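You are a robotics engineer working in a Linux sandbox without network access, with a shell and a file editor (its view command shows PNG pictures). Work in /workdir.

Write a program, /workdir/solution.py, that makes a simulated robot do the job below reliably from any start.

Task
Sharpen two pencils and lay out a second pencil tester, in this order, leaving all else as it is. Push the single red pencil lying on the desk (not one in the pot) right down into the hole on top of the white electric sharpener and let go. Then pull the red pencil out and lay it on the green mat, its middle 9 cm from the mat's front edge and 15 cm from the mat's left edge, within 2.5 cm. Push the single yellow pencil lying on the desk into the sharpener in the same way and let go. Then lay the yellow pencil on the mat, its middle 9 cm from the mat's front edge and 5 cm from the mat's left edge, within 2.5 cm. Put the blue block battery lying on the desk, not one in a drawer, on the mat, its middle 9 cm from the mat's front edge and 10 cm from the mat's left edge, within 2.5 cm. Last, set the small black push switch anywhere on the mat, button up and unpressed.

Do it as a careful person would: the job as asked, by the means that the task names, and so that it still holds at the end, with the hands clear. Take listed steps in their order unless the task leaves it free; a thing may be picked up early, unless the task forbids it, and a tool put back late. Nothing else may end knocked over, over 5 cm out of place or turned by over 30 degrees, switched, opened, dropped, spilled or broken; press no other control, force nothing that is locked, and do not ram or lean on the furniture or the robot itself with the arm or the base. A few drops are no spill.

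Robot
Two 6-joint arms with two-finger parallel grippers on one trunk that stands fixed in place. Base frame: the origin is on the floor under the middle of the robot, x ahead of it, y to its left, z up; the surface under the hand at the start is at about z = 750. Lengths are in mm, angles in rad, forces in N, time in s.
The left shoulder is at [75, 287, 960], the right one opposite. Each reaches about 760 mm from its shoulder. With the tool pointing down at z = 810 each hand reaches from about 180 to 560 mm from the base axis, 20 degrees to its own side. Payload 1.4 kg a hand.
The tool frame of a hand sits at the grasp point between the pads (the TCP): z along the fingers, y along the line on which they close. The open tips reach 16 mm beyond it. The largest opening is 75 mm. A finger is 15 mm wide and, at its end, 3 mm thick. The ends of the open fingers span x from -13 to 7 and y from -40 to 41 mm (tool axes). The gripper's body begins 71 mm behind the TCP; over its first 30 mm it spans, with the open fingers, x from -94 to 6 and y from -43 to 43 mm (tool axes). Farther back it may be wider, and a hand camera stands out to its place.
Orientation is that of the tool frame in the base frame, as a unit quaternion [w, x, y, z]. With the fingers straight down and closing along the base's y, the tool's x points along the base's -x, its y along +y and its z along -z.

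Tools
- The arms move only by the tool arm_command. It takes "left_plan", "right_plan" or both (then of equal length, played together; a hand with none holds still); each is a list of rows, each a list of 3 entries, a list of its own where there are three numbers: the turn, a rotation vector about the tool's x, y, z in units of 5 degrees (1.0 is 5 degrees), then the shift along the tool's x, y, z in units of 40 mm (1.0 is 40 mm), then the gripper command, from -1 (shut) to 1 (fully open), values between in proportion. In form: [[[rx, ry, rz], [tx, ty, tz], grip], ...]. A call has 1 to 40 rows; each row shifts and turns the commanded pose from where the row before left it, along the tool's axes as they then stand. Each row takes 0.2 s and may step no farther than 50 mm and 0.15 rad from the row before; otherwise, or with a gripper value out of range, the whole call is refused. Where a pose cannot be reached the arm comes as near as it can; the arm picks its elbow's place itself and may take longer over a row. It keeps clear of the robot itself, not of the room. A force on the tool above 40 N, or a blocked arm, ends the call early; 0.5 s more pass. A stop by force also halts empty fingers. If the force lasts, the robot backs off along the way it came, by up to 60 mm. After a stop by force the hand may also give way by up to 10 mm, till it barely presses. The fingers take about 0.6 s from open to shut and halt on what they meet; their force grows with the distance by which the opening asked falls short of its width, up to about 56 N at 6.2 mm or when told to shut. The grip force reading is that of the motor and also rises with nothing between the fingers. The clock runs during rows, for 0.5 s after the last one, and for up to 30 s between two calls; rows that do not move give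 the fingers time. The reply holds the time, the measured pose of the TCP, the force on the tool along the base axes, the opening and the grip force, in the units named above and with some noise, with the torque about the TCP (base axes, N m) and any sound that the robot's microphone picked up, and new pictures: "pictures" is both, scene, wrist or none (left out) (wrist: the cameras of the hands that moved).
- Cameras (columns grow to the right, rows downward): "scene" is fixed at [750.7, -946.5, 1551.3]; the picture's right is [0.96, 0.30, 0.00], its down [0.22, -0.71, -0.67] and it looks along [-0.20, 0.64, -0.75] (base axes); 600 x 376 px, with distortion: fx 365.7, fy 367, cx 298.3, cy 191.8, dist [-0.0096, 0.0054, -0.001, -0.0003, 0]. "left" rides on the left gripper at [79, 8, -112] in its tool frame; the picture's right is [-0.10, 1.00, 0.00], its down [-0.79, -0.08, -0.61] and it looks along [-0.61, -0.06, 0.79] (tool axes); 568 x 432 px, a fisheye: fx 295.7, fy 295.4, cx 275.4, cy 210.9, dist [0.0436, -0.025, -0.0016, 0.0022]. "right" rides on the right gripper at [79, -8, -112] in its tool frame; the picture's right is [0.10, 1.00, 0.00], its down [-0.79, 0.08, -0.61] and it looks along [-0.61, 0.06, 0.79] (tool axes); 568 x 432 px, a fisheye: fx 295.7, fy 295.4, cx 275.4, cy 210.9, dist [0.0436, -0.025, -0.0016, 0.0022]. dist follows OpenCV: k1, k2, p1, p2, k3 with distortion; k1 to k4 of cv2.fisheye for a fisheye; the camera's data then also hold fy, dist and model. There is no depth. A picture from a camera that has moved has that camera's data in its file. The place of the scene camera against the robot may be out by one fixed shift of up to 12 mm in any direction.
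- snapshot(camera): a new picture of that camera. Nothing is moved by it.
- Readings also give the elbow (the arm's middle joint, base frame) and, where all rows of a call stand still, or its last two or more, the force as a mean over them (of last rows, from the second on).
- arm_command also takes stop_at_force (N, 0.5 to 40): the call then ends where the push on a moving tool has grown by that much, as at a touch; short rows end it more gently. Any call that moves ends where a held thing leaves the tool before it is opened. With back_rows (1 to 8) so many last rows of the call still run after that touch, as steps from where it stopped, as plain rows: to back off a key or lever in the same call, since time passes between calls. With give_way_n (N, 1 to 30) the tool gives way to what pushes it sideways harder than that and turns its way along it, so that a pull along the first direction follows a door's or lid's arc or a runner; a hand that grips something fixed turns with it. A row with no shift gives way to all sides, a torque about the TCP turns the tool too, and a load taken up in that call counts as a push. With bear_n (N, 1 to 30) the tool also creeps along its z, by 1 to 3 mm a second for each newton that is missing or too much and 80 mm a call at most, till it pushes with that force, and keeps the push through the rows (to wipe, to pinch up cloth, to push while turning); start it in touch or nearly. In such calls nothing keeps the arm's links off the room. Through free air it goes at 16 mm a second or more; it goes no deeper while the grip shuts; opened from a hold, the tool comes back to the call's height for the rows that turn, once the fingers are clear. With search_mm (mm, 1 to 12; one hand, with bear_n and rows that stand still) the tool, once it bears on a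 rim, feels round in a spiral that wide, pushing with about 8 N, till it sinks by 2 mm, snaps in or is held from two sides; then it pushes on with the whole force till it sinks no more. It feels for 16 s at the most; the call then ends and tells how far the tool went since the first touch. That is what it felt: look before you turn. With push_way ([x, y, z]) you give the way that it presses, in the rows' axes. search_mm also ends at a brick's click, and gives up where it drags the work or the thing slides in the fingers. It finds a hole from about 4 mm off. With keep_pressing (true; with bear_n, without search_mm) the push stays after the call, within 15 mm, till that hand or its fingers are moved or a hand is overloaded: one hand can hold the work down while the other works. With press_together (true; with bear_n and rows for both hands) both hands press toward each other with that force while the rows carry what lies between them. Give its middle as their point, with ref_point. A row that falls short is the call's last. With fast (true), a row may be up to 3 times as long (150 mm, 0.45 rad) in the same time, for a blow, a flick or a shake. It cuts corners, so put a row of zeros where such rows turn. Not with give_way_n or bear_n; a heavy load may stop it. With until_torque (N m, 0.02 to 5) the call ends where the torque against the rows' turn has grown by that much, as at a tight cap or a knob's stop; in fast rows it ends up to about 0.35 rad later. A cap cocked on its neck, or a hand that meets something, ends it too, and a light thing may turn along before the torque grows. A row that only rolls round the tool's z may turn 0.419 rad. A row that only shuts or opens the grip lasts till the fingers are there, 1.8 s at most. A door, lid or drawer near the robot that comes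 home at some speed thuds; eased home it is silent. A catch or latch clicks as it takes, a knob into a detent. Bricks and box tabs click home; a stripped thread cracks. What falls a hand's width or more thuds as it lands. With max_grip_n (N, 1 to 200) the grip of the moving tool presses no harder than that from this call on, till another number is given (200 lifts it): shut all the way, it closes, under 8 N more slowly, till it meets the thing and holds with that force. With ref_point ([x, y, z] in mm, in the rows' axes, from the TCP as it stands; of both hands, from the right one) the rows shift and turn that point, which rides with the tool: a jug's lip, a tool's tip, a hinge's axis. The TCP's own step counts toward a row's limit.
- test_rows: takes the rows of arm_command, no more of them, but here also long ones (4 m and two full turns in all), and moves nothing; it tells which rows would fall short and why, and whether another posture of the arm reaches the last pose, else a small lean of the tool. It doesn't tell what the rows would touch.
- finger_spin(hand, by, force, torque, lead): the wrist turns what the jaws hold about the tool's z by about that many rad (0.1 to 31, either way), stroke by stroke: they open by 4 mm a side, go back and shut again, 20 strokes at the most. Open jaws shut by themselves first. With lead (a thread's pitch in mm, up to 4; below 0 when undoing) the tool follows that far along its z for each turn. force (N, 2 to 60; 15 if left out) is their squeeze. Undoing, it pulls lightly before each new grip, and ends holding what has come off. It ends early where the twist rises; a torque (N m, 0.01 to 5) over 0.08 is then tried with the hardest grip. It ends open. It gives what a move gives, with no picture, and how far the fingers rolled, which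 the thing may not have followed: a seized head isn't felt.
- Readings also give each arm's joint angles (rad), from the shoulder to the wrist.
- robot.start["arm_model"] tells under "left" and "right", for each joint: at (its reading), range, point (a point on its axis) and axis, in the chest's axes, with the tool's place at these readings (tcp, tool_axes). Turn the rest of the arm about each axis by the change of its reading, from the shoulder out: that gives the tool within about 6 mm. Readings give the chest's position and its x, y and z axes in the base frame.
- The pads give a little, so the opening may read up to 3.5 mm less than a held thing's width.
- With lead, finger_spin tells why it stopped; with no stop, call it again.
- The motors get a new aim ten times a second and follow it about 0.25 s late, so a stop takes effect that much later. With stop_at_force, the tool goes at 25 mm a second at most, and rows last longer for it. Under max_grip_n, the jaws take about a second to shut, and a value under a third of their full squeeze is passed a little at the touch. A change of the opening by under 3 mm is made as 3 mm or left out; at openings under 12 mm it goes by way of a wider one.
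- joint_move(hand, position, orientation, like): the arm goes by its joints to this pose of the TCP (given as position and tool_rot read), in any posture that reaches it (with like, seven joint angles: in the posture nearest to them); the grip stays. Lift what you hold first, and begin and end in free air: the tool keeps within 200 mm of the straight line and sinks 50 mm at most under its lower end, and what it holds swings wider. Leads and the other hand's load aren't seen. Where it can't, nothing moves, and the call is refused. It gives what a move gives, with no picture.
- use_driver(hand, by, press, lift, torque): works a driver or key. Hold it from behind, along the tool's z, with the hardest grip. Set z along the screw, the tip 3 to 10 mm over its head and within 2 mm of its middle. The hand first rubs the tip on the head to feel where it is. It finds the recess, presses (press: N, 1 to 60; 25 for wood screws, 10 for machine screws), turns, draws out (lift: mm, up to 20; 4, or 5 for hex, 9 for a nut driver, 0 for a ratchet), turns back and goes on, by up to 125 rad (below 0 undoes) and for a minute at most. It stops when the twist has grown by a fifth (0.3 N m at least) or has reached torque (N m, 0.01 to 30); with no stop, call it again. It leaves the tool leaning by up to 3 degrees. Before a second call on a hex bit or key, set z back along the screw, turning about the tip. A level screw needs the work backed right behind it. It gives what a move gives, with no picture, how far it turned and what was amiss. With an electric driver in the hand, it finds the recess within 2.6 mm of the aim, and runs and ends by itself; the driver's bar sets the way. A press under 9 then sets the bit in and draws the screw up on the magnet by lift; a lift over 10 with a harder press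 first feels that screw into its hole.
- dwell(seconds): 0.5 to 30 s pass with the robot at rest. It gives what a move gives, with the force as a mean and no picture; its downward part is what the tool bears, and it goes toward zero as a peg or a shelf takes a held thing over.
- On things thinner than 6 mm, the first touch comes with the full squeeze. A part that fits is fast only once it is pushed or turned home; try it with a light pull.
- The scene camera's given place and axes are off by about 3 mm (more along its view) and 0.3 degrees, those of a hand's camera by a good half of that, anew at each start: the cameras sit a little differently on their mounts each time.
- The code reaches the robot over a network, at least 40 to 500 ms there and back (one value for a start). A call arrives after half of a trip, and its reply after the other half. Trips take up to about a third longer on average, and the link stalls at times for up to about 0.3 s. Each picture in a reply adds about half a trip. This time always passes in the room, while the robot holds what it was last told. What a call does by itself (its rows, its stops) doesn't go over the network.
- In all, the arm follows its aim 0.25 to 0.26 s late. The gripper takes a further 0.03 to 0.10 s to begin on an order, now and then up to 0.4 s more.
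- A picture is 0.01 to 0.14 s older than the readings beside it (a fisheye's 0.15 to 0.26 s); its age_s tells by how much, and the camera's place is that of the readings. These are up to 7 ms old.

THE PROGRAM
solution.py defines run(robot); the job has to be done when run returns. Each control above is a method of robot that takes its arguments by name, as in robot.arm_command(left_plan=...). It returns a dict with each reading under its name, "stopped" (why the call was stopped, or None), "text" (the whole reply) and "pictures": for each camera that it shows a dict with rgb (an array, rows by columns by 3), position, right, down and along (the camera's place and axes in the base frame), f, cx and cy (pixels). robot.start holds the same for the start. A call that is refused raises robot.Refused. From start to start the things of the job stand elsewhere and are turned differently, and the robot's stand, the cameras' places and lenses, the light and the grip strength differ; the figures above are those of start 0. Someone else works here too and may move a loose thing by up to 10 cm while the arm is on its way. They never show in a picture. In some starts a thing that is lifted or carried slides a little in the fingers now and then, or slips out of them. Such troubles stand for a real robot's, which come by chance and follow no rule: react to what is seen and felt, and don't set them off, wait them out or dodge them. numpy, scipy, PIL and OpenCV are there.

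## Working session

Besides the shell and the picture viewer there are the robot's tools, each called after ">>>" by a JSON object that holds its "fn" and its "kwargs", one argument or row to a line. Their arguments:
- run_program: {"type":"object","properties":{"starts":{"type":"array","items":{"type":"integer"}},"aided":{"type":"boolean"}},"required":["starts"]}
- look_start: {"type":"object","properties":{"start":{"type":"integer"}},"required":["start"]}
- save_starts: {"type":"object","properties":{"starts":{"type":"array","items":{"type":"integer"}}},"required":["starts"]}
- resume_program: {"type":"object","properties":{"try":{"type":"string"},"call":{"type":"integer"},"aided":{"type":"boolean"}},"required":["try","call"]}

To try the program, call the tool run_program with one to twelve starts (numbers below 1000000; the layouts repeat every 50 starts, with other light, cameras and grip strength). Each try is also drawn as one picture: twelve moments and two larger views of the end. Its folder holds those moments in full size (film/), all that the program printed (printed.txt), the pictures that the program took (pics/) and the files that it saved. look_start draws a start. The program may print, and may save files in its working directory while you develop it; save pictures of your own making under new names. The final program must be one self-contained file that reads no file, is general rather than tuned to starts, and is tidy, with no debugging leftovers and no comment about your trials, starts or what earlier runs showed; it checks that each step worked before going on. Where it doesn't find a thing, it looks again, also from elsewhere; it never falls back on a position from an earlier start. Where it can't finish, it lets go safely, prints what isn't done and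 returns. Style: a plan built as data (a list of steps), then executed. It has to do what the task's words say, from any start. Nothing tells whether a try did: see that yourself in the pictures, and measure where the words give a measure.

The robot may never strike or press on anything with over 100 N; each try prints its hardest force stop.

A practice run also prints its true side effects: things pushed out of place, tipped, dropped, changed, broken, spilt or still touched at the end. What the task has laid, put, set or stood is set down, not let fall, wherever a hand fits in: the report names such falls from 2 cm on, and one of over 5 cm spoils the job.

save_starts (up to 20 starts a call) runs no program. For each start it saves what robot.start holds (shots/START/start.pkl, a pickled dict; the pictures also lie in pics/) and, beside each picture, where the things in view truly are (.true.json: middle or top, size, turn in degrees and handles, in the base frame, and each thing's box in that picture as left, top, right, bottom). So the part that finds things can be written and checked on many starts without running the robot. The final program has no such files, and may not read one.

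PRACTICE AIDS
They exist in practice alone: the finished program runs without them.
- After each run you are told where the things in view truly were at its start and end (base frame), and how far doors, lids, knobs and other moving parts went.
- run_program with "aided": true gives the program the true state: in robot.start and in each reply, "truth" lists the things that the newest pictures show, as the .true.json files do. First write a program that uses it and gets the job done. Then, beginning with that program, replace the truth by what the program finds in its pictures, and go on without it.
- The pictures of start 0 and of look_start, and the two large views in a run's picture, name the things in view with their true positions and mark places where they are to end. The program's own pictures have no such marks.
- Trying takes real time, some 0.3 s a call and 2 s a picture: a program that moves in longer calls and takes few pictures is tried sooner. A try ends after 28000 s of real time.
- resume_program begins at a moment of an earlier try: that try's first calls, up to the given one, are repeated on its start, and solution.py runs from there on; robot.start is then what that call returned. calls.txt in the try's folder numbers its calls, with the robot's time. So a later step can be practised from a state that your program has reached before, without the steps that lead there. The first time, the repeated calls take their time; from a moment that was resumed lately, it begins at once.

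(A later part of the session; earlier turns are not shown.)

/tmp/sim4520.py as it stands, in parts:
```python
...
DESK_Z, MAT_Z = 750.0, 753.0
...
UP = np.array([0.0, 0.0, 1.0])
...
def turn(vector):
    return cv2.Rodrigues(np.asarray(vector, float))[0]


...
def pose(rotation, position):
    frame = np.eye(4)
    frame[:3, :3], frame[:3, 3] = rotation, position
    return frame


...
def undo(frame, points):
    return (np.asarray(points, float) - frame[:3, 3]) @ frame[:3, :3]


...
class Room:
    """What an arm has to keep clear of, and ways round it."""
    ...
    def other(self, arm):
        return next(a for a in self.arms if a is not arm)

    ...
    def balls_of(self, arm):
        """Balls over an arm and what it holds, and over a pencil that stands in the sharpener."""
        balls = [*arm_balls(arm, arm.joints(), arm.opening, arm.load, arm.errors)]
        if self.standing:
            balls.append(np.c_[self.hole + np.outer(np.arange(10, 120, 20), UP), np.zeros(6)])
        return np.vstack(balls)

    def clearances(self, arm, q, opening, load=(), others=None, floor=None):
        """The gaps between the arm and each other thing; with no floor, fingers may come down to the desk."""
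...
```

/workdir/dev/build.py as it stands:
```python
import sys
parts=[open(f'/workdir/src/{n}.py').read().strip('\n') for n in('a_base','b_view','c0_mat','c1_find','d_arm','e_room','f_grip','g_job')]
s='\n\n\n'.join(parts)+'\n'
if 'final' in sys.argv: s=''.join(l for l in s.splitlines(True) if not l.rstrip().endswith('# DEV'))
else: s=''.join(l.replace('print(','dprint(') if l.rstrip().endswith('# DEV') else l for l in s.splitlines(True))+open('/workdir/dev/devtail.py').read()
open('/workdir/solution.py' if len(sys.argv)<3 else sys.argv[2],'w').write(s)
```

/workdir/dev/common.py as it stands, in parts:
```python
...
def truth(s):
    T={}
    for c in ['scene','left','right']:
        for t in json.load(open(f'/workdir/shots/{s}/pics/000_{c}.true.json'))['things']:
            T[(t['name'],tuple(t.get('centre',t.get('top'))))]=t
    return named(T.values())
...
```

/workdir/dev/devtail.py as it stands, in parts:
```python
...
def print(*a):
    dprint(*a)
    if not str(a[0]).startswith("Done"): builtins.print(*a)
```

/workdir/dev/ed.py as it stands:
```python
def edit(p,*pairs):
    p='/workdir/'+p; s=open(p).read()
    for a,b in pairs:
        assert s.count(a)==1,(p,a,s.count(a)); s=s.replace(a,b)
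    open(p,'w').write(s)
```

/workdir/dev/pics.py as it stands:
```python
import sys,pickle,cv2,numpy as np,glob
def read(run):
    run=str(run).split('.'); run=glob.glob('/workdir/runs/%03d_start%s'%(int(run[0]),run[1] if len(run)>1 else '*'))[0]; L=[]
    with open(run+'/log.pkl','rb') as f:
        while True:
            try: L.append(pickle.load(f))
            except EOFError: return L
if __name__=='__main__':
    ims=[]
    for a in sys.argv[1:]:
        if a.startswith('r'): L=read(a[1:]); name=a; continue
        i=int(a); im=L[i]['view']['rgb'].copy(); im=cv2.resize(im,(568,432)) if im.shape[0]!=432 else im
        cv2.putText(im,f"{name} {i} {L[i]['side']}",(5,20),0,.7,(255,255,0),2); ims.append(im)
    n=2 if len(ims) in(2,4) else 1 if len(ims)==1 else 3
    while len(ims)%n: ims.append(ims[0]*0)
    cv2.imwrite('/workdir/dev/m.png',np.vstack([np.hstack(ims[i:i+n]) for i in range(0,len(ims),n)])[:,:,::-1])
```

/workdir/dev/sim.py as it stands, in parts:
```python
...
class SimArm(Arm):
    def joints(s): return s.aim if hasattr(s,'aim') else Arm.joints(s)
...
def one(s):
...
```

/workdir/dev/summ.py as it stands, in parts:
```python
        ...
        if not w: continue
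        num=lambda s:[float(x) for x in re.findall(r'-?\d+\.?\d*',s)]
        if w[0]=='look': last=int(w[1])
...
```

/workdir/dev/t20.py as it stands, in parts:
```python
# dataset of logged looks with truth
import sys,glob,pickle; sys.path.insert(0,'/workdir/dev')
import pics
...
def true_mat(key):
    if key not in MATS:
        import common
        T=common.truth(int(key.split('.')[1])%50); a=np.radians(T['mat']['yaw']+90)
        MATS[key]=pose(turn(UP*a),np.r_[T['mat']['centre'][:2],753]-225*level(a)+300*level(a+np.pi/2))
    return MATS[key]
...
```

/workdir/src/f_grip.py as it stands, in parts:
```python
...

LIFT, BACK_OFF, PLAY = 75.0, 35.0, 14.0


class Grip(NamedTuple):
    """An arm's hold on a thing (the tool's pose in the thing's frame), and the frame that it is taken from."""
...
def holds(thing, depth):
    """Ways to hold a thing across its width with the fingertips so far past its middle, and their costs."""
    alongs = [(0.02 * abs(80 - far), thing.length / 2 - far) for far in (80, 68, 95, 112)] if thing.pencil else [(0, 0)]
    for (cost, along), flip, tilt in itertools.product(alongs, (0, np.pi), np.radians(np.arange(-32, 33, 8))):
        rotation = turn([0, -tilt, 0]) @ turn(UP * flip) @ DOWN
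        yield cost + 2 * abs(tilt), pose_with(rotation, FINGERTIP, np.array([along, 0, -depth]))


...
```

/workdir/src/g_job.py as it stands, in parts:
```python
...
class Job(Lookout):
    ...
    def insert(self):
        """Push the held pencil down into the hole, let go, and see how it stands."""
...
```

>>> {"fn": "run_program", "kwargs": {
  "starts": [130,231,332,433,534,635,737,838],
  "aided": false
}}

```text
start 130: the program ran to its end; ended at 342 s after 175 calls; force stops 0; side effects: none; picture: runs/020_start130/film.png
truly, at the start (base frame, mm): blunt pencil middle [356.0, -5.0, 753.0], turned 0.0 degrees; sharpener hole top [540.0, 170.0, 810.0], turned -90.0 degrees; craft mat middle [716.0, -300.0, 751.0], turned -90.0 degrees; blunt pencil middle [392.0, 58.0, 753.0], turned 180.0 degrees; block battery middle [424.0, -100.0, 759.0], turned -90.0 degrees; push switch middle [335.0, -133.0, 753.0], turned 154.0 degrees; electric pencil sharpener middle [540.0, 170.0, 798.0], turned -90.0 degrees; shavings drawer middle [525.0, 170.0, 764.0], slid to 0.0 (shut 0.0, open 48.0); beech block middle [453.0, 311.0, 754.0], turned -103.0 degrees; acrylic bar middle [487.0, 294.0, 752.0], turned -88.0 degrees; steel bar middle [521.0, 318.0, 752.0], turned -96.0 degrees; copper strip middle [555.0, 300.0, 751.0], turned -81.0 degrees
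truly, at the end (base frame, mm): blunt pencil middle [583.0, -155.0, 756.0], turned 1.0 degrees; sharpener hole top [540.0, 170.0, 810.0], turned -90.0 degrees; craft mat middle [716.0, -300.0, 751.0], turned -90.0 degrees; blunt pencil middle [582.0, -53.0, 756.0], turned 0.0 degrees; block battery middle [586.0, -97.0, 762.0], turned -89.0 degrees; push switch middle [530.0, -197.0, 756.0], turned 180.0 degrees; beech block middle [453.0, 311.0, 754.0], turned -103.0 degrees; finished pencil tester middle [322.0, 550.0, 762.0], turned -90.0 degrees; acrylic bar middle [487.0, 294.0, 752.0], turned -88.0 degrees; glass test dish middle [495.0, 420.0, 765.0], turned -90.0 degrees; steel bar middle [521.0, 318.0, 752.0], turned -96.0 degrees; water beaker middle [490.0, 525.0, 796.0], turned -90.0 degrees; electric pencil sharpener middle [540.0, 170.0, 798.0], turned -90.0 degrees; copper strip middle [555.0, 300.0, 751.0], turned -81.0 degrees; shavings drawer middle [525.0, 170.0, 764.0], slid to 0.0 (shut 0.0, open 48.0); tape strip middle [549.0, -447.0, 754.0], its own corners [[529.0, -437.0, 754.0], [529.0, -456.0, 754.0], [568.0, -457.0, 758.0], [568.0, -438.0, 758.0]], 100% lying open
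truly, parts that move: shavings drawer slides from 0 (shut) to 48 (open) mm: 0 at the start, 0 to 0 on the way, 0 at the end; tester button slides from 0 (shut) to 2 (open) mm: -0 at the start, -0 to -0 on the way, -0 at the end; push switch button slides from 0 (shut) to 2 (open) mm: -0 at the start, -0 to -0 on the way, -0 at the end; top right parts cabinet drawer slides from 0 (shut) to 125 (open) mm: 0 at the start, 0 to 0 on the way, 0 at the end; middle right parts cabinet drawer slides from 0 (shut) to 125 (open) mm: 0 at the start, 0 to 0 on the way, 0 at the end; sharpener power switch turns from -10 (shut) to 10 (open) degrees: 10 at the start, 10 to 10 on the way, 10 at the end

start 231: the program ran to its end; ended at 431 s after 206 calls; force stops 0; side effects: none; picture: runs/020_start231/film.png
truly, at the start (base frame, mm): blunt pencil middle [377.0, -53.0, 753.0], turned 0.0 degrees; sharpener hole top [540.0, 170.0, 810.0], turned -90.0 degrees; craft mat middle [716.0, -300.0, 751.0], turned -90.0 degrees; blunt pencil middle [360.0, 10.0, 753.0], turned 180.0 degrees; block battery middle [424.0, -100.0, 759.0], turned -90.0 degrees; push switch middle [409.0, -213.0, 753.0], turned -43.0 degrees; electric pencil sharpener middle [540.0, 170.0, 798.0], turned -90.0 degrees; shavings drawer middle [525.0, 170.0, 764.0], slid to 0.0 (shut 0.0, open 48.0); beech block middle [453.0, 311.0, 754.0], turned -103.0 degrees; acrylic bar middle [487.0, 294.0, 752.0], turned -88.0 degrees; steel bar middle [521.0, 318.0, 752.0], turned -96.0 degrees; copper strip middle [555.0, 300.0, 751.0], turned -81.0 degrees
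truly, at the end (base frame, mm): blunt pencil middle [581.0, -145.0, 756.0], turned 0.0 degrees; sharpener hole top [540.0, 170.0, 810.0], turned -90.0 degrees; craft mat middle [716.0, -300.0, 751.0], turned -90.0 degrees; blunt pencil middle [580.0, -56.0, 756.0], turned -1.0 degrees; block battery middle [585.0, -100.0, 762.0], turned -89.0 degrees; push switch middle [528.0, -198.0, 756.0], turned 0.0 degrees; beech block middle [453.0, 311.0, 754.0], turned -103.0 degrees; finished pencil tester middle [322.0, 550.0, 762.0], turned -90.0 degrees; acrylic bar middle [487.0, 294.0, 752.0], turned -88.0 degrees; glass test dish middle [495.0, 420.0, 765.0], turned -90.0 degrees; water beaker middle [490.0, 525.0, 796.0], turned -90.0 degrees; steel bar middle [521.0, 318.0, 752.0], turned -96.0 degrees; push switch button middle [528.0, -198.0, 762.0], slid to -0.0 (shut 0.0, open 2.0); electric pencil sharpener middle [540.0, 170.0, 798.0], turned -90.0 degrees; copper strip middle [555.0, 300.0, 751.0], turned -81.0 degrees; shavings drawer middle [525.0, 170.0, 764.0], slid to 0.0 (shut 0.0, open 48.0)
truly, parts that move: shavings drawer slides from 0 (shut) to 48 (open) mm: 0 at the start, 0 to 0 on the way, 0 at the end; push switch button slides from 0 (shut) to 2 (open) mm: -0 at the start, -0 to -0 on the way, -0 at the end; lamp button slides from 0 (shut) to 3 (open) mm: -0 at the start, -0 to -0 on the way, -0 at the end; sharpener power switch turns from -10 (shut) to 10 (open) degrees: 10 at the start, 10 to 10 on the way, 10 at the end; top right parts cabinet drawer slides from 0 (shut) to 125 (open) mm: 0 at the start, 0 to 0 on the way, 0 at the end
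Trouble: the red pencil does not lie where it should

start 332: the program ran to its end; ended at 310 s after 178 calls; force stops 0; side effects: none; picture: runs/020_start332/film.png
truly, at the start (base frame, mm): blunt pencil middle [322.0, -54.0, 753.0], turned 0.0 degrees; sharpener hole top [490.0, 120.0, 810.0], turned -90.0 degrees; craft mat middle [666.0, -350.0, 751.0], turned -90.0 degrees; blunt pencil middle [341.0, 1.0, 753.0], turned 180.0 degrees; block battery middle [374.0, -150.0, 759.0], turned -90.0 degrees; push switch middle [343.0, -198.0, 753.0], turned -124.0 degrees; electric pencil sharpener middle [490.0, 120.0, 798.0], turned -90.0 degrees; shavings drawer middle [475.0, 120.0, 764.0], slid to 0.0 (shut 0.0, open 48.0); beech block middle [403.0, 261.0, 754.0], turned -103.0 degrees; acrylic bar middle [437.0, 244.0, 752.0], turned -88.0 degrees; release card middle [501.0, -530.0, 753.0], turned -87.0 degrees; glued pencil middle [627.0, -268.0, 762.0], turned 9.0 degrees; glued pencil middle [631.0, -302.0, 762.0], turned 9.0 degrees; steel bar middle [471.0, 268.0, 752.0], turned -96.0 degrees; taped battery middle [644.0, -282.0, 762.0], turned -81.0 degrees; copper strip middle [505.0, 250.0, 751.0], turned -81.0 degrees
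truly, at the end (base frame, mm): blunt pencil middle [526.0, -203.0, 756.0], turned 0.0 degrees; sharpener hole top [489.0, 120.0, 810.0], turned -89.0 degrees; craft mat middle [666.0, -350.0, 751.0], turned -90.0 degrees; blunt pencil middle [527.0, -103.0, 756.0], turned -2.0 degrees; block battery middle [532.0, -149.0, 762.0], turned -90.0 degrees; push switch middle [481.0, -252.0, 756.0], turned 179.0 degrees; finished pencil tester middle [272.0, 500.0, 762.0], turned -90.0 degrees; beech block middle [403.0, 261.0, 754.0], turned -103.0 degrees; glass test dish middle [445.0, 370.0, 765.0], turned -90.0 degrees; water beaker middle [440.0, 475.0, 796.0], turned -90.0 degrees; acrylic bar middle [437.0, 244.0, 752.0], turned -88.0 degrees; steel bar middle [471.0, 268.0, 752.0], turned -96.0 degrees; push switch button middle [481.0, -252.0, 762.0], slid to -0.0 (shut 0.0, open 2.0); copper strip middle [505.0, 250.0, 751.0], turned -81.0 degrees; roll of clear tape middle [420.0, 565.0, 759.0], turned -90.0 degrees; tape strip middle [499.0, -497.0, 754.0], its own corners [[479.0, -487.0, 754.0], [479.0, -506.0, 754.0], [518.0, -507.0, 758.0], [518.0, -488.0, 758.0]], 100% lying open
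truly, parts that move: shavings drawer slides from 0 (shut) to 48 (open) mm: 0 at the start, 0 to 0 on the way, 0 at the end; push switch button slides from 0 (shut) to 2 (open) mm: -0 at the start, -0 to -0 on the way, -0 at the end; tester button slides from 0 (shut) to 2 (open) mm: -0 at the start, -0 to -0 on the way, -0 at the end; top right parts cabinet drawer slides from 0 (shut) to 125 (open) mm: 0 at the start, 0 to 0 on the way, 0 at the end; middle right parts cabinet drawer slides from 0 (shut) to 125 (open) mm: 0 at the start, 0 to 0 on the way, 0 at the end; sharpener power switch turns from -10 (shut) to 10 (open) degrees: 10 at the start, 10 to 10 on the way, 10 at the end

start 433: the program ran to its end; ended at 310 s after 175 calls; force stops 0; side effects: none; picture: runs/020_start433/film.png
truly, at the start (base frame, mm): blunt pencil middle [340.0, -181.0, 753.0], turned 0.0 degrees; sharpener hole top [490.0, 120.0, 810.0], turned -90.0 degrees; craft mat middle [666.0, -350.0, 751.0], turned -90.0 degrees; blunt pencil middle [344.0, -41.0, 753.0], turned 180.0 degrees; block battery middle [374.0, -150.0, 759.0], turned -90.0 degrees; push switch middle [230.0, -16.0, 753.0], turned -65.0 degrees; push switch button middle [230.0, -16.0, 759.0], slid to -0.0 (shut 0.0, open 2.0); electric pencil sharpener middle [490.0, 120.0, 798.0], turned -90.0 degrees; shavings drawer middle [475.0, 120.0, 764.0], slid to 0.0 (shut 0.0, open 48.0); beech block middle [403.0, 261.0, 754.0], turned -103.0 degrees; acrylic bar middle [437.0, 244.0, 752.0], turned -88.0 degrees; glued pencil middle [627.0, -268.0, 762.0], turned 9.0 degrees; glued pencil middle [631.0, -302.0, 762.0], turned 9.0 degrees; wire middle [636.0, -280.0, 772.0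]; release card middle [501.0, -530.0, 753.0], turned -87.0 degrees; taped battery middle [644.0, -282.0, 762.0], turned -81.0 degrees
truly, at the end (base frame, mm): blunt pencil middle [533.0, -204.0, 756.0], turned 158.0 degrees; sharpener hole top [490.0, 120.0, 810.0], turned -90.0 degrees; craft mat middle [666.0, -350.0, 751.0], turned -90.0 degrees; blunt pencil middle [532.0, -105.0, 756.0], turned -2.0 degrees; block battery middle [535.0, -149.0, 762.0], turned -90.0 degrees; push switch middle [485.0, -229.0, 756.0], turned 180.0 degrees; finished pencil tester middle [272.0, 500.0, 762.0], turned -90.0 degrees; beech block middle [403.0, 261.0, 754.0], turned -103.0 degrees; glass test dish middle [445.0, 370.0, 765.0], turned -90.0 degrees; water beaker middle [440.0, 475.0, 796.0], turned -90.0 degrees; acrylic bar middle [437.0, 244.0, 752.0], turned -88.0 degrees; steel bar middle [471.0, 268.0, 752.0], turned -96.0 degrees; copper strip middle [505.0, 250.0, 751.0], turned -81.0 degrees; roll of clear tape middle [420.0, 565.0, 759.0], turned -90.0 degrees; tape strip middle [499.0, -497.0, 754.0], its own corners [[479.0, -487.0, 754.0], [479.0, -506.0, 754.0], [518.0, -507.0, 758.0], [518.0, -488.0, 758.0]], 100% lying open; electric pencil sharpener middle [490.0, 120.0, 798.0], turned -90.0 degrees
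truly, parts that move: push switch button slides from 0 (shut) to 2 (open) mm: -0 at the start, -0 to -0 on the way, -0 at the end; shavings drawer slides from 0 (shut) to 48 (open) mm: 0 at the start, 0 to 0 on the way, 0 at the end; sharpener power switch turns from -10 (shut) to 10 (open) degrees: 10 at the start, 10 to 10 on the way, 10 at the end; top right parts cabinet drawer slides from 0 (shut) to 125 (open) mm: 0 at the start, 0 to 0 on the way, 0 at the end; tester button slides from 0 (shut) to 2 (open) mm: -0 at the start, -0 to -0 on the way, -0 at the end; middle right parts cabinet drawer slides from 0 (shut) to 125 (open) mm: 0 at the start, 0 to 0 on the way, 0 at the end

start 534: the program ran to its end; ended at 311 s after 171 calls; force stops 0; side effects: none; picture: runs/020_start534/film.png
truly, at the start (base frame, mm): blunt pencil middle [341.0, -82.0, 753.0], turned 0.0 degrees; sharpener hole top [490.0, 220.0, 810.0], turned -90.0 degrees; craft mat middle [666.0, -250.0, 751.0], turned -90.0 degrees; blunt pencil middle [364.0, 87.0, 753.0], turned 180.0 degrees; block battery middle [374.0, -50.0, 759.0], turned -90.0 degrees; push switch middle [287.0, -30.0, 753.0], turned -116.0 degrees; electric pencil sharpener middle [490.0, 220.0, 798.0], turned -90.0 degrees; shavings drawer middle [475.0, 220.0, 764.0], slid to 0.0 (shut 0.0, open 48.0); beech block middle [403.0, 361.0, 754.0], turned -103.0 degrees; acrylic bar middle [437.0, 344.0, 752.0], turned -88.0 degrees; steel bar middle [471.0, 368.0, 752.0], turned -96.0 degrees; copper strip middle [505.0, 350.0, 751.0], turned -81.0 degrees; glued pencil middle [627.0, -168.0, 762.0], turned 9.0 degrees; glued pencil middle [631.0, -202.0, 762.0], turned 9.0 degrees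; taped battery middle [644.0, -182.0, 762.0], turned -81.0 degrees; release card middle [501.0, -430.0, 753.0], turned -87.0 degrees
truly, at the end (base frame, mm): blunt pencil middle [531.0, -105.0, 756.0], turned -1.0 degrees; sharpener hole top [490.0, 220.0, 810.0], turned -90.0 degrees; craft mat middle [666.0, -250.0, 751.0], turned -90.0 degrees; blunt pencil middle [530.0, -7.0, 756.0], turned -1.0 degrees; block battery middle [535.0, -48.0, 762.0], turned -90.0 degrees; push switch middle [482.0, -149.0, 756.0], turned 180.0 degrees; beech block middle [403.0, 361.0, 754.0], turned -103.0 degrees; acrylic bar middle [437.0, 344.0, 752.0], turned -88.0 degrees; steel bar middle [471.0, 368.0, 752.0], turned -96.0 degrees; electric pencil sharpener middle [490.0, 220.0, 798.0], turned -90.0 degrees; glass test dish middle [445.0, 470.0, 765.0], turned -90.0 degrees; shavings drawer middle [475.0, 220.0, 764.0], slid to 0.0 (shut 0.0, open 48.0); tape strip middle [499.0, -397.0, 754.0], its own corners [[480.0, -387.0, 754.0], [479.0, -406.0, 754.0], [518.0, -407.0, 758.0], [518.0, -388.0, 758.0]], 100% lying open; finished pencil tester middle [272.0, 600.0, 762.0], turned -90.0 degrees; copper strip middle [505.0, 350.0, 751.0], turned -81.0 degrees; tape strip middle [501.0, -430.0, 754.0], its own corners [[481.0, -421.0, 754.0], [481.0, -440.0, 754.0], [520.0, -439.0, 758.0], [520.0, -420.0, 758.0]], 100% lying open
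truly, parts that move: shavings drawer slides from 0 (shut) to 48 (open) mm: 0 at the start, 0 to 0 on the way, 0 at the end; tester button slides from 0 (shut) to 2 (open) mm: -0 at the start, -0 to -0 on the way, -0 at the end; push switch button slides from 0 (shut) to 2 (open) mm: -0 at the start, -0 to -0 on the way, -0 at the end; top right parts cabinet drawer slides from 0 (shut) to 125 (open) mm: 0 at the start, 0 to 0 on the way, 0 at the end; middle right parts cabinet drawer slides from 0 (shut) to 125 (open) mm: 0 at the start, 0 to 0 on the way, 0 at the end

start 635: the program ran to its end; ended at 443 s after 192 calls; force stops 0; side effects: none; picture: runs/020_start635/film.png
truly, at the start (base frame, mm): blunt pencil middle [360.0, 2.0, 753.0], turned 0.0 degrees; sharpener hole top [540.0, 220.0, 810.0], turned -90.0 degrees; craft mat middle [716.0, -250.0, 751.0], turned -90.0 degrees; blunt pencil middle [394.0, 49.0, 753.0], turned 180.0 degrees; block battery middle [424.0, -50.0, 759.0], turned -90.0 degrees; push switch middle [202.0, -118.0, 753.0], turned -145.0 degrees; electric pencil sharpener middle [540.0, 220.0, 798.0], turned -90.0 degrees; shavings drawer middle [525.0, 220.0, 764.0], slid to 0.0 (shut 0.0, open 48.0); beech block middle [453.0, 361.0, 754.0], turned -103.0 degrees; acrylic bar middle [487.0, 344.0, 752.0], turned -88.0 degrees
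truly, at the end (base frame, mm): blunt pencil middle [580.0, -109.0, 756.0], turned -2.0 degrees; sharpener hole top [540.0, 220.0, 810.0], turned -90.0 degrees; craft mat middle [716.0, -250.0, 751.0], turned -90.0 degrees; blunt pencil middle [581.0, -4.0, 756.0], turned 0.0 degrees; block battery middle [587.0, -47.0, 762.0], turned -89.0 degrees; push switch middle [548.0, -172.0, 756.0], turned 90.0 degrees; beech block middle [453.0, 361.0, 754.0], turned -103.0 degrees; acrylic bar middle [487.0, 344.0, 752.0], turned -88.0 degrees; finished pencil tester middle [322.0, 600.0, 762.0], turned -90.0 degrees; glass test dish middle [495.0, 470.0, 765.0], turned -90.0 degrees; steel bar middle [521.0, 368.0, 752.0], turned -96.0 degrees; electric pencil sharpener middle [540.0, 220.0, 798.0], turned -90.0 degrees; shavings drawer middle [525.0, 220.0, 764.0], slid to 0.0 (shut 0.0, open 48.0); copper strip middle [555.0, 350.0, 751.0], turned -81.0 degrees; water beaker middle [490.0, 575.0, 796.0], turned -90.0 degrees; brass wool tin middle [470.0, -575.0, 766.0], turned -90.0 degrees
truly, parts that move: shavings drawer slides from 0 (shut) to 48 (open) mm: 0 at the start, 0 to 0 on the way, 0 at the end; tester button slides from 0 (shut) to 2 (open) mm: -0 at the start, -0 to -0 on the way, -0 at the end; push switch button slides from 0 (shut) to 2 (open) mm: -0 at the start, -0 to -0 on the way, -0 at the end; top right parts cabinet drawer slides from 0 (shut) to 125 (open) mm: 0 at the start, 0 to 0 on the way, 0 at the end; middle right parts cabinet drawer slides from 0 (shut) to 125 (open) mm: 0 at the start, 0 to 0 on the way, 0 at the end; sharpener power switch turns from -10 (shut) to 10 (open) degrees: 10 at the start, 10 to 10 on the way, 10 at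 the end

start 737: the program ran to its end; ended at 357 s after 184 calls; force stops 0; side effects: none; picture: runs/020_start737/film.png
truly, at the start (base frame, mm): blunt pencil middle [402.0, -47.0, 753.0], turned 0.0 degrees; sharpener hole top [540.0, 170.0, 810.0], turned -90.0 degrees; craft mat middle [716.0, -300.0, 751.0], turned -90.0 degrees; blunt pencil middle [361.0, 3.0, 753.0], turned 180.0 degrees; block battery middle [424.0, -100.0, 759.0], turned -90.0 degrees; push switch middle [243.0, -122.0, 753.0], turned -171.0 degrees; electric pencil sharpener middle [540.0, 170.0, 798.0], turned -90.0 degrees; shavings drawer middle [525.0, 170.0, 764.0], slid to 0.0 (shut 0.0, open 48.0); beech block middle [453.0, 311.0, 754.0], turned -103.0 degrees; acrylic bar middle [487.0, 294.0, 752.0], turned -88.0 degrees; steel bar middle [521.0, 318.0, 752.0], turned -96.0 degrees; copper strip middle [555.0, 300.0, 751.0], turned -81.0 degrees
truly, at the end (base frame, mm): blunt pencil middle [587.0, -149.0, 756.0], turned 159.0 degrees; sharpener hole top [540.0, 170.0, 810.0], turned -90.0 degrees; craft mat middle [716.0, -300.0, 751.0], turned -90.0 degrees; blunt pencil middle [581.0, -57.0, 756.0], turned -2.0 degrees; block battery middle [588.0, -98.0, 762.0], turned -92.0 degrees; push switch middle [533.0, -182.0, 756.0], turned 90.0 degrees; beech block middle [453.0, 311.0, 754.0], turned -103.0 degrees; finished pencil tester middle [322.0, 550.0, 762.0], turned -90.0 degrees; acrylic bar middle [487.0, 294.0, 752.0], turned -88.0 degrees; glass test dish middle [495.0, 420.0, 765.0], turned -90.0 degrees; water beaker middle [490.0, 525.0, 796.0], turned -90.0 degrees; steel bar middle [521.0, 318.0, 752.0], turned -96.0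 degrees; electric pencil sharpener middle [540.0, 170.0, 798.0], turned -90.0 degrees; copper strip middle [555.0, 300.0, 751.0], turned -81.0 degrees; tape strip middle [549.0, -447.0, 754.0], its own corners [[529.0, -437.0, 754.0], [529.0, -456.0, 754.0], [568.0, -457.0, 758.0], [568.0, -438.0, 758.0]], 100% lying open; shavings drawer middle [525.0, 170.0, 764.0], slid to 0.0 (shut 0.0, open 48.0)
truly, parts that move: shavings drawer slides from 0 (shut) to 48 (open) mm: 0 at the start, 0 to 0 on the way, 0 at the end; push switch button slides from 0 (shut) to 2 (open) mm: -0 at the start, -0 to -0 on the way, -0 at the end; sharpener power switch turns from -10 (shut) to 10 (open) degrees: 10 at the start, 10 to 10 on the way, 10 at the end; lamp button slides from 0 (shut) to 3 (open) mm: -0 at the start, -0 to -0 on the way, -0 at the end; top right parts cabinet drawer slides from 0 (shut) to 125 (open) mm: 0 at the start, 0 to 0 on the way, 0 at the end

start 838: the program ran to its end; ended at 390 s after 202 calls; force stops 0; side effects: none; picture: runs/020_start838/film.png
truly, at the start (base frame, mm): blunt pencil middle [323.0, -84.0, 753.0], turned 0.0 degrees; sharpener hole top [490.0, 120.0, 810.0], turned -90.0 degrees; craft mat middle [666.0, -350.0, 751.0], turned -90.0 degrees; blunt pencil middle [357.0, 25.0, 753.0], turned 180.0 degrees; block battery middle [374.0, -150.0, 759.0], turned -90.0 degrees; push switch middle [205.0, -79.0, 753.0], turned -137.0 degrees; push switch button middle [205.0, -79.0, 759.0], slid to -0.0 (shut 0.0, open 2.0); electric pencil sharpener middle [490.0, 120.0, 798.0], turned -90.0 degrees; shavings drawer middle [475.0, 120.0, 764.0], slid to 0.0 (shut 0.0, open 48.0); beech block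 middle [403.0, 261.0, 754.0], turned -103.0 degrees; acrylic bar middle [437.0, 244.0, 752.0], turned -88.0 degrees; glued pencil middle [627.0, -268.0, 762.0], turned 9.0 degrees; wire middle [636.0, -280.0, 772.0]; glued pencil middle [631.0, -302.0, 762.0], turned 9.0 degrees; steel bar middle [471.0, 268.0, 752.0], turned -96.0 degrees; taped battery middle [644.0, -282.0, 762.0], turned -81.0 degrees
truly, at the end (base frame, mm): blunt pencil middle [531.0, -204.0, 756.0], turned 157.0 degrees; sharpener hole top [490.0, 120.0, 810.0], turned -90.0 degrees; craft mat middle [666.0, -350.0, 751.0], turned -90.0 degrees; blunt pencil middle [532.0, -105.0, 756.0], turned 0.0 degrees; block battery middle [533.0, -150.0, 762.0], turned -89.0 degrees; push switch middle [481.0, -230.0, 756.0], turned 90.0 degrees; finished pencil tester middle [272.0, 500.0, 762.0], turned -90.0 degrees; beech block middle [403.0, 261.0, 754.0], turned -103.0 degrees; glass test dish middle [445.0, 370.0, 765.0], turned -90.0 degrees; water beaker middle [440.0, 475.0, 796.0], turned -90.0 degrees; acrylic bar middle [437.0, 244.0, 752.0], turned -88.0 degrees; steel bar middle [471.0, 268.0, 752.0], turned -96.0 degrees; copper strip middle [505.0, 250.0, 751.0], turned -81.0 degrees; roll of clear tape middle [420.0, 565.0, 759.0], turned -90.0 degrees; electric pencil sharpener middle [490.0, 120.0, 798.0], turned -90.0 degrees; tape strip middle [499.0, -497.0, 754.0], its own corners [[479.0, -487.0, 754.0], [479.0, -506.0, 754.0], [518.0, -507.0, 758.0], [518.0, -488.0, 758.0]], 100% lying open
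truly, parts that move: push switch button slides from 0 (shut) to 2 (open) mm: -0 at the start, -0 to -0 on the way, -0 at the end; shavings drawer slides from 0 (shut) to 48 (open) mm: 0 at the start, 0 to 0 on the way, 0 at the end; tester button slides from 0 (shut) to 2 (open) mm: -0 at the start, -0 to -0 on the way, -0 at the end; top right parts cabinet drawer slides from 0 (shut) to 125 (open) mm: 0 at the start, 0 to 0 on the way, 0 at the end; sharpener power switch turns from -10 (shut) to 10 (open) degrees: 10 at the start, 10 to 10 on the way, 10 at the end; middle right parts cabinet drawer slides from 0 (shut) to 125 (open) mm: 0 at the start, 0 to 0 on the way, 0 at the end
Trouble: the red pencil has met the hole's rim
```

```bash
cd /workdir; ls runs/020_start231; python3 dev/summ.py 20 231 838 332 | cut -c1-420; grep -B14 -m1 "does not lie" runs/020_start231/dev.txt | cut -c1-130; grep -B22 -m1 "rim" runs/020_start838/dev.txt | grep -v sight| cut -c1-130
```

```text
calls.txt
dev.txt
film
film.png
log.pkl
pics
printed.txt
solution.py
== 020_start231
   16 l-1/+16 p6(-2,-0,-0.3;7N) w6.5 hand[1, -1, -2, 2, 0, 0] near[0.7, -1.4, 8.6] in-12 p7(1,0,-0.8;3N) stand[-37.7] true[]
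   23 l-1/+32 stand[-37.7] true[] w6.5 p9(6,-4,-1.2;5N) !!Trouble: the red pencil does not lie where it should r-1/+24 p6(2,1,0.2;4N) w6.5 p6(6,3,0.4;3N)
   31 r+1/-0 p6(1,0,-0.5;5N) w6.5 hand[-1, 2, -2, 0, 0, 0] near[-0.7, 0.4, 6.7] in-12 p7(0,-0,-0.1;3N) stand[-36.5] true[]
   34 l-1/+32 stand[-38.1] true[] w6.5 p6(2,-3,-0.4;3N)
   38 r-1/+24 p6(-1,-1,-0.5;9N) w25.5 p6(2,2,1.0;5N)
   43 r-1/+8 p6(2,0,-0.5;7N) w11.6 p6(-1,1,-0.7;6N)
== 020_start332
   15 l+1/+8 p6(-2,1,0.3;9N) w6.5 hand[2, 0, -1, 0, 0, 0] near[-0.2, -0.1, 8.3] in-11 p7(0,-2,0.1;7N) stand[-37.2] true[]
   18 r-1/+16 stand[-36.6] true[] w6.5 p6(-0,-0,0.0;5N)
   26 r+1/-0 p6(-0,1,-0.3;6N) w6.8 hand[-3, 2, -1, 0, 0, 0] near[-0.4, -1.2, 6.1] in-12 p7(-1,1,-1.3;5N) stand[-37.5] true[]
   29 l-1/+32 stand[-37.8] true[] w6.2 p9(1,-2,-0.0;6N)
   33 r-1/+16 p6(-1,-1,-0.3;10N) w25.5 p6(-0,2,-0.2;6N)
   38 r-1/+8 p6(-1,-0,-0.3;10N) w11.7 p6(-2,-0,-0.7;5N)
== 020_start838
   19 l-1/+8 p6(-2,0,0.7;6N) w6.5 hand[1, -3, -1, 1, 1, 0] near[-1.0, -0.4, 7.0] in-0 !!Trouble: the red pencil has met the hole's rim hand[-3, 2, 0, 0, -1, 0] near[-0.4, -0.4, 10.1] in-12 p7(-0,1,-0.8;5N) stand[-39.2] true[]
   22 r+1/-0 stand[-32.5] true[] w6.5 p6(-1,-1,2.0;6N)
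   30 r+1/-0 p3(-0,-0,2.5;4N) w6.4 hand[0, 4, -1, 0, 0, 0] near[0.3, -1.2, 7.3] in-14 p7(-1,1,-0.2;5N) stand[-35.0] true[]
   33 l-1/+32 stand[-37.9] true[] w6.4 p6(4,-3,0.5;3N)
   37 r-1/+16 p6(-0,1,1.7;13N) w25.6 p6(2,1,1.5;7N)
   45 r-1/-8 p6(1,2,2.7;12N) w11.5 p6(1,-1,2.1;8N)
Done: push the red pencil into the sharpener
    grip red pencil left cost 7.63 z [ 0.53  0.   -0.85] x -0.8 along -43.0 [ -6.  46.  81.  45.  30. 100.]
      look 17 left 139 [-0.2  2.3 -0.2] [ 0.  -0.   0.2] [0.7 0.5 0.8]
      sight 0.71 [ 2.5  1.5 -0. ]
      sight 0.71 [ 1.  0. -0.]
      standing (array([ -0.2,  -1.6, -37.7]), array([ 0.01, -0.07, -1.  ]), array([31.2, -0.4, -1.2]))
      own view [-1.8  0.9 -0. ] [-0. -0.  0.]
      shut 6.5 54.8
      look 18 left 162 [ 0.5 -0.5 -0.1] [-0.  -0.1  0. ] [0.1 0.2 0.2]
      press 3 [0.5 0.5 1.1] [-11.2, 9.7, 1.7]
      press 6 [ 2.8 -1.6 -0.5] [-3.2, 4.1, 2.5]
      press 9 [ 5.5 -3.7 -1.2] [0.6, 0.1, 5.0]
      look 19 left 177 [ 0.5  0.2 -0.7] [0.  0.1 0. ] [0.1 0.2 0.2]
      notice red pencil 0.91 [  90.5 -164.5    3.5] 1 0.29
Trouble: the red pencil does not lie where it should
      press 3 [-2.   0.3  1. ] [-3.5, 5.0, 4.4]
      press 6 [-1.9  0.3  0.7] [-1.9, 2.0, 6.5]
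      shut 6.5 59.1
      look 10 left 70 [-0.3  0.8 -2.5] [-0.1  0.1 -0.3] [0.8 0.6 0.8]
      look 11 right 76 no fit
      look 12 right 80 [-4.2  3.2 -2.5] [-0.3 -0.4  0.1] [0.5 0.4 0.7]
      ring 0.81 [ 52.5 171.5  94. ]
      ring 0.72 [ 49. 171.  94.]
      ring 0.81 [ 52.2 171.8  94. ]
      ring 0.72 [ 48.8 170.8  94. ]
      in hand [ 1.1 -2.9 -0.6] [0.7 0.7 0. ]
      look 13 right 88 [-0.6  0.5  0. ] [-0.1 -0.   0.1] [0.5 0.4 0.7]
      ring 0.72 [ 49.2 171.2  94. ]
      near [-0.  -0.4  8.3] [-1.  -0.4  7. ]
      in 4 [5.3 0.1 0.3] [-4.3, -2.9, 1.8]
      in 13 [ 5.1 -0.4 -0.1] [-0.2, 0.3, 3.3]
Trouble: the red pencil has met the hole's rim
```

```bash
cd /workdir && cat > dev/t23.py <<'E'
import sys; sys.path.insert(0,'/workdir/dev')
from t20 import *
import re
out={}
for d in sorted(glob.glob('/workdir/runs/01[789]_*')):
    key='%d.%s'%(int(d.split('/')[-1][:3]),d.split('start')[1]); L=pics.read(key); n=0
    for l in open(d+'/dev.txt'):
        w=l.split()
        if w[0]=='look': n=int(w[1])
        if w[0]=='notice' and w[2]=='pencil' and float(w[3])>.4:
            x,y=map(float,re.findall(r'-?\d+\.?\d*',l[l.index('['):])[:2]); T=[t for t in L[n]['truth'] or [] if t['name']=='blunt pencil' and t['size'][0]==(138 if w[1]=='red' else 150) and t['centre'][2]<760]
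            if T:
                f=np.linalg.inv(true_mat(key))@pose(turn(UP*np.radians(T[0]['yaw'])),T[0]['centre']); e=undo(f,[x,y,0])
                out.setdefault((w[1],x>0),[]).append(e[:2])
for k,v in out.items(): print(k,len(v),np.percentile(v,[0,10,50,90,100],axis=0).T.round(1).tolist())
E
python3 dev/t23.py
```

```text
('red', False) 81 [[-12.3, -10.0, -6.5, -4.5, -2.5], [-2.5, -0.7, 0.5, 1.1, 4.0]]
('yellow', False) 133 [[-14.0, -10.9, -9.0, -7.5, -6.0], [-6.0, -1.5, -0.5, 0.5, 2.5]]
('red', True) 49 [[-11.2, -10.2, -7.0, -3.0, -1.5], [-1.6, -0.8, -0.1, 0.8, 2.7]]
('yellow', True) 58 [[-8.5, -7.0, -4.5, -3.5, 1.0], [-1.1, -0.6, 0.0, 1.1, 2.3]]
```

```bash
cd /workdir && python3 - <<'E'
import sys; sys.path.insert(0,'/workdir/dev')
import common
T=common.truth(0)
for k,t in T.items():
    if 'sharpener' in t['name'] or 'drawer' in t['name']: print(t)
from ed import edit
edit('src/f_grip.py',('''    alongs = [(0.02 * abs(80 - far), thing.length / 2 - far) for far in (80, 68, 95, 112)] if thing.pencil else [(0, 0)]
    for (cost, along), flip, tilt in itertools.product(alongs, (0, np.pi), np.radians(np.arange(-32, 33, 8))):
''','''    alongs = [(cost, thing.length / 2 - far) for far, cost in PENCIL_HOLDS] if thing.pencil else [(0.0, 0.0)]
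    for (cost, along), flip, tilt in itertools.product(alongs, (0, np.pi), np.radians(np.arange(-32, 33, 8))):
'''),('LIFT, BACK_OFF, PLAY = 75.0, 35.0, 14.0\n','''LIFT, BACK_OFF, PLAY = 75.0, 35.0, 14.0
# How far from its point a pencil may be held, and what that costs.
PENCIL_HOLDS = [(80, 0.0), (68, 0.25), (95, 0.3), (112, 0.65), (45, 8.0), (128, 8.0), (24, 9.0)]
'''))
E
(timeout 3000 sh -c 'python3 dev/sim.py 2 1 1 0 5 25; python3 dev/sim.py 3 1 0; python3 dev/sim.py 4 1 0' > dev/sim.txt 2>&1 &) ; sleep 570; cut -c1-330 dev/sim.txt
```

```text
{'name': 'sharpener hole', 'top': [490.0, 170.0, 810.0], 'size': [9.0, 9.0], 'yaw': -90.0}
{'name': 'electric pencil sharpener', 'centre': [490.0, 170.0, 798.0], 'size': [76.0, 80.0, 97.0], 'yaw': -90.0, 'tilt': 0, 'foot_top_z': [750.0, 847.0], 'box': [442, 211, 508, 280]}
ok 0 looks 46 29s ['move yel [338.  39.]', 'drop red [ -9. 136.]'] | 1x red pencil is not in the fingers; 1x right arm has no free way
FAIL 5 looks 44 113s ['move yel [310.  37.]', 'drop red [ 91. 206.]'] | 1x red pencil is not in the fingers; 9x red pencil is out of both hands' reach; 1x Not done: lay the red pencil on the mat; push the yellow pencil into t
ok 25 looks 50 34s ['drop red [113. 141.]', 'move pus [194. -35.]'] | 1x red pencil is not in the fingers
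2 of 3
ok 12 looks 42 29s ['move blo [ 345. -188.]'] | 2x right arm has no free way
```

```bash
cd /workdir && sleep 575; cut -c1-330 dev/sim.txt | tail -n +5
```

```text
ok 12 looks 42 29s ['move blo [ 345. -188.]'] | 2x right arm has no free way
50 of 50
50 of 50
```

```bash
cd /workdir && cat > /tmp/dbg.py <<'E'
import sys
a=sys.argv[1:]; sys.argv=['x',*a[:3]]; __name__='x'; exec(open('/workdir/dev/sim.py').read())
old=Room.way
def way(s,arm,goal):
    r=old(s,arm,goal)
    if r is None:
        import traceback; o=s.balls_of(s.other(arm)); st=arm.joints(); g=lambda q:s.clearances(arm,q,arm.opening,arm.load,o,MAT_Z+35)
        sys.stderr.write('%s %s load %d\n start %s %s\n goal %s %s\n min %s\n'%([f.name for f in traceback.extract_stack()][-5:-1],arm.side,len(arm.load),np.degrees(st).round(),g(st).round(),np.degrees(goal).round(),g(goal).round(),np.min([g(q) for q in np.linspace(st,goal,40)],axis=0).round()))
    return r
Room.way=way
print(one(int(a[3]))[2])
E
python3 /tmp/dbg.py 3 1 0 12 & python3 /tmp/dbg.py 2 1 1 0; wait
```

```text
ok 0 looks 46 23s ['move yel [338.  39.]', 'drop red [ -9. 136.]'] | 1x red pencil is not in the fingers; 1x right arm has no free way
ok 12 looks 42 27s ['move blo [ 345. -188.]'] | 2x right arm has no free way['take', 'pull_out', 'hand_to', 'travel'] right load 0
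 start [  70.   54.   66.   45.  150. -102.] [241. 156.  89. 235.  92. 214.  86.  61. 255.  45.  64.]
 goal [ 25.  75.  35.  57.  20. 100.] [ 23. 313. 313. 472. 305. 463.  61.  45. 256.  16.  35.]
 min [ 23. 156.  89. 235.  92. 214. -19. -30. 186. -44. -42.]
['insert', 'hold_over_hole', 'hand_to', 'travel'] right load 7
 start [45. 57. 54. 71. 91. 41.] [195. 351. 104. 261.  98. 254.  91.  95. 182.  61.  35.]
 goal [ 35.  52.  77. -36.  35.  -3.] [138. 289. 273. 391. 268. 389.  72.  32. 293. -18.  84.]
 min [125. 274. 104. 261.  98. 254.  19.   2. 182. -20.  16.]
['take', 'pull_out', 'hand_to', 'travel'] right load 0
 start [  70.   54.   66.   45.  150. -102.] [241. 156.  89. 235.  92. 214.  86.  61. 255.  45.  64.]
 goal [ 25.  75.  35.  57.  20. 100.] [ 23. 313. 313. 472. 305. 463.  61.  45. 256.  16.  35.]
 min [ 23. 156.  89. 235.  92. 214. -19. -30. 186. -44. -42.]
```

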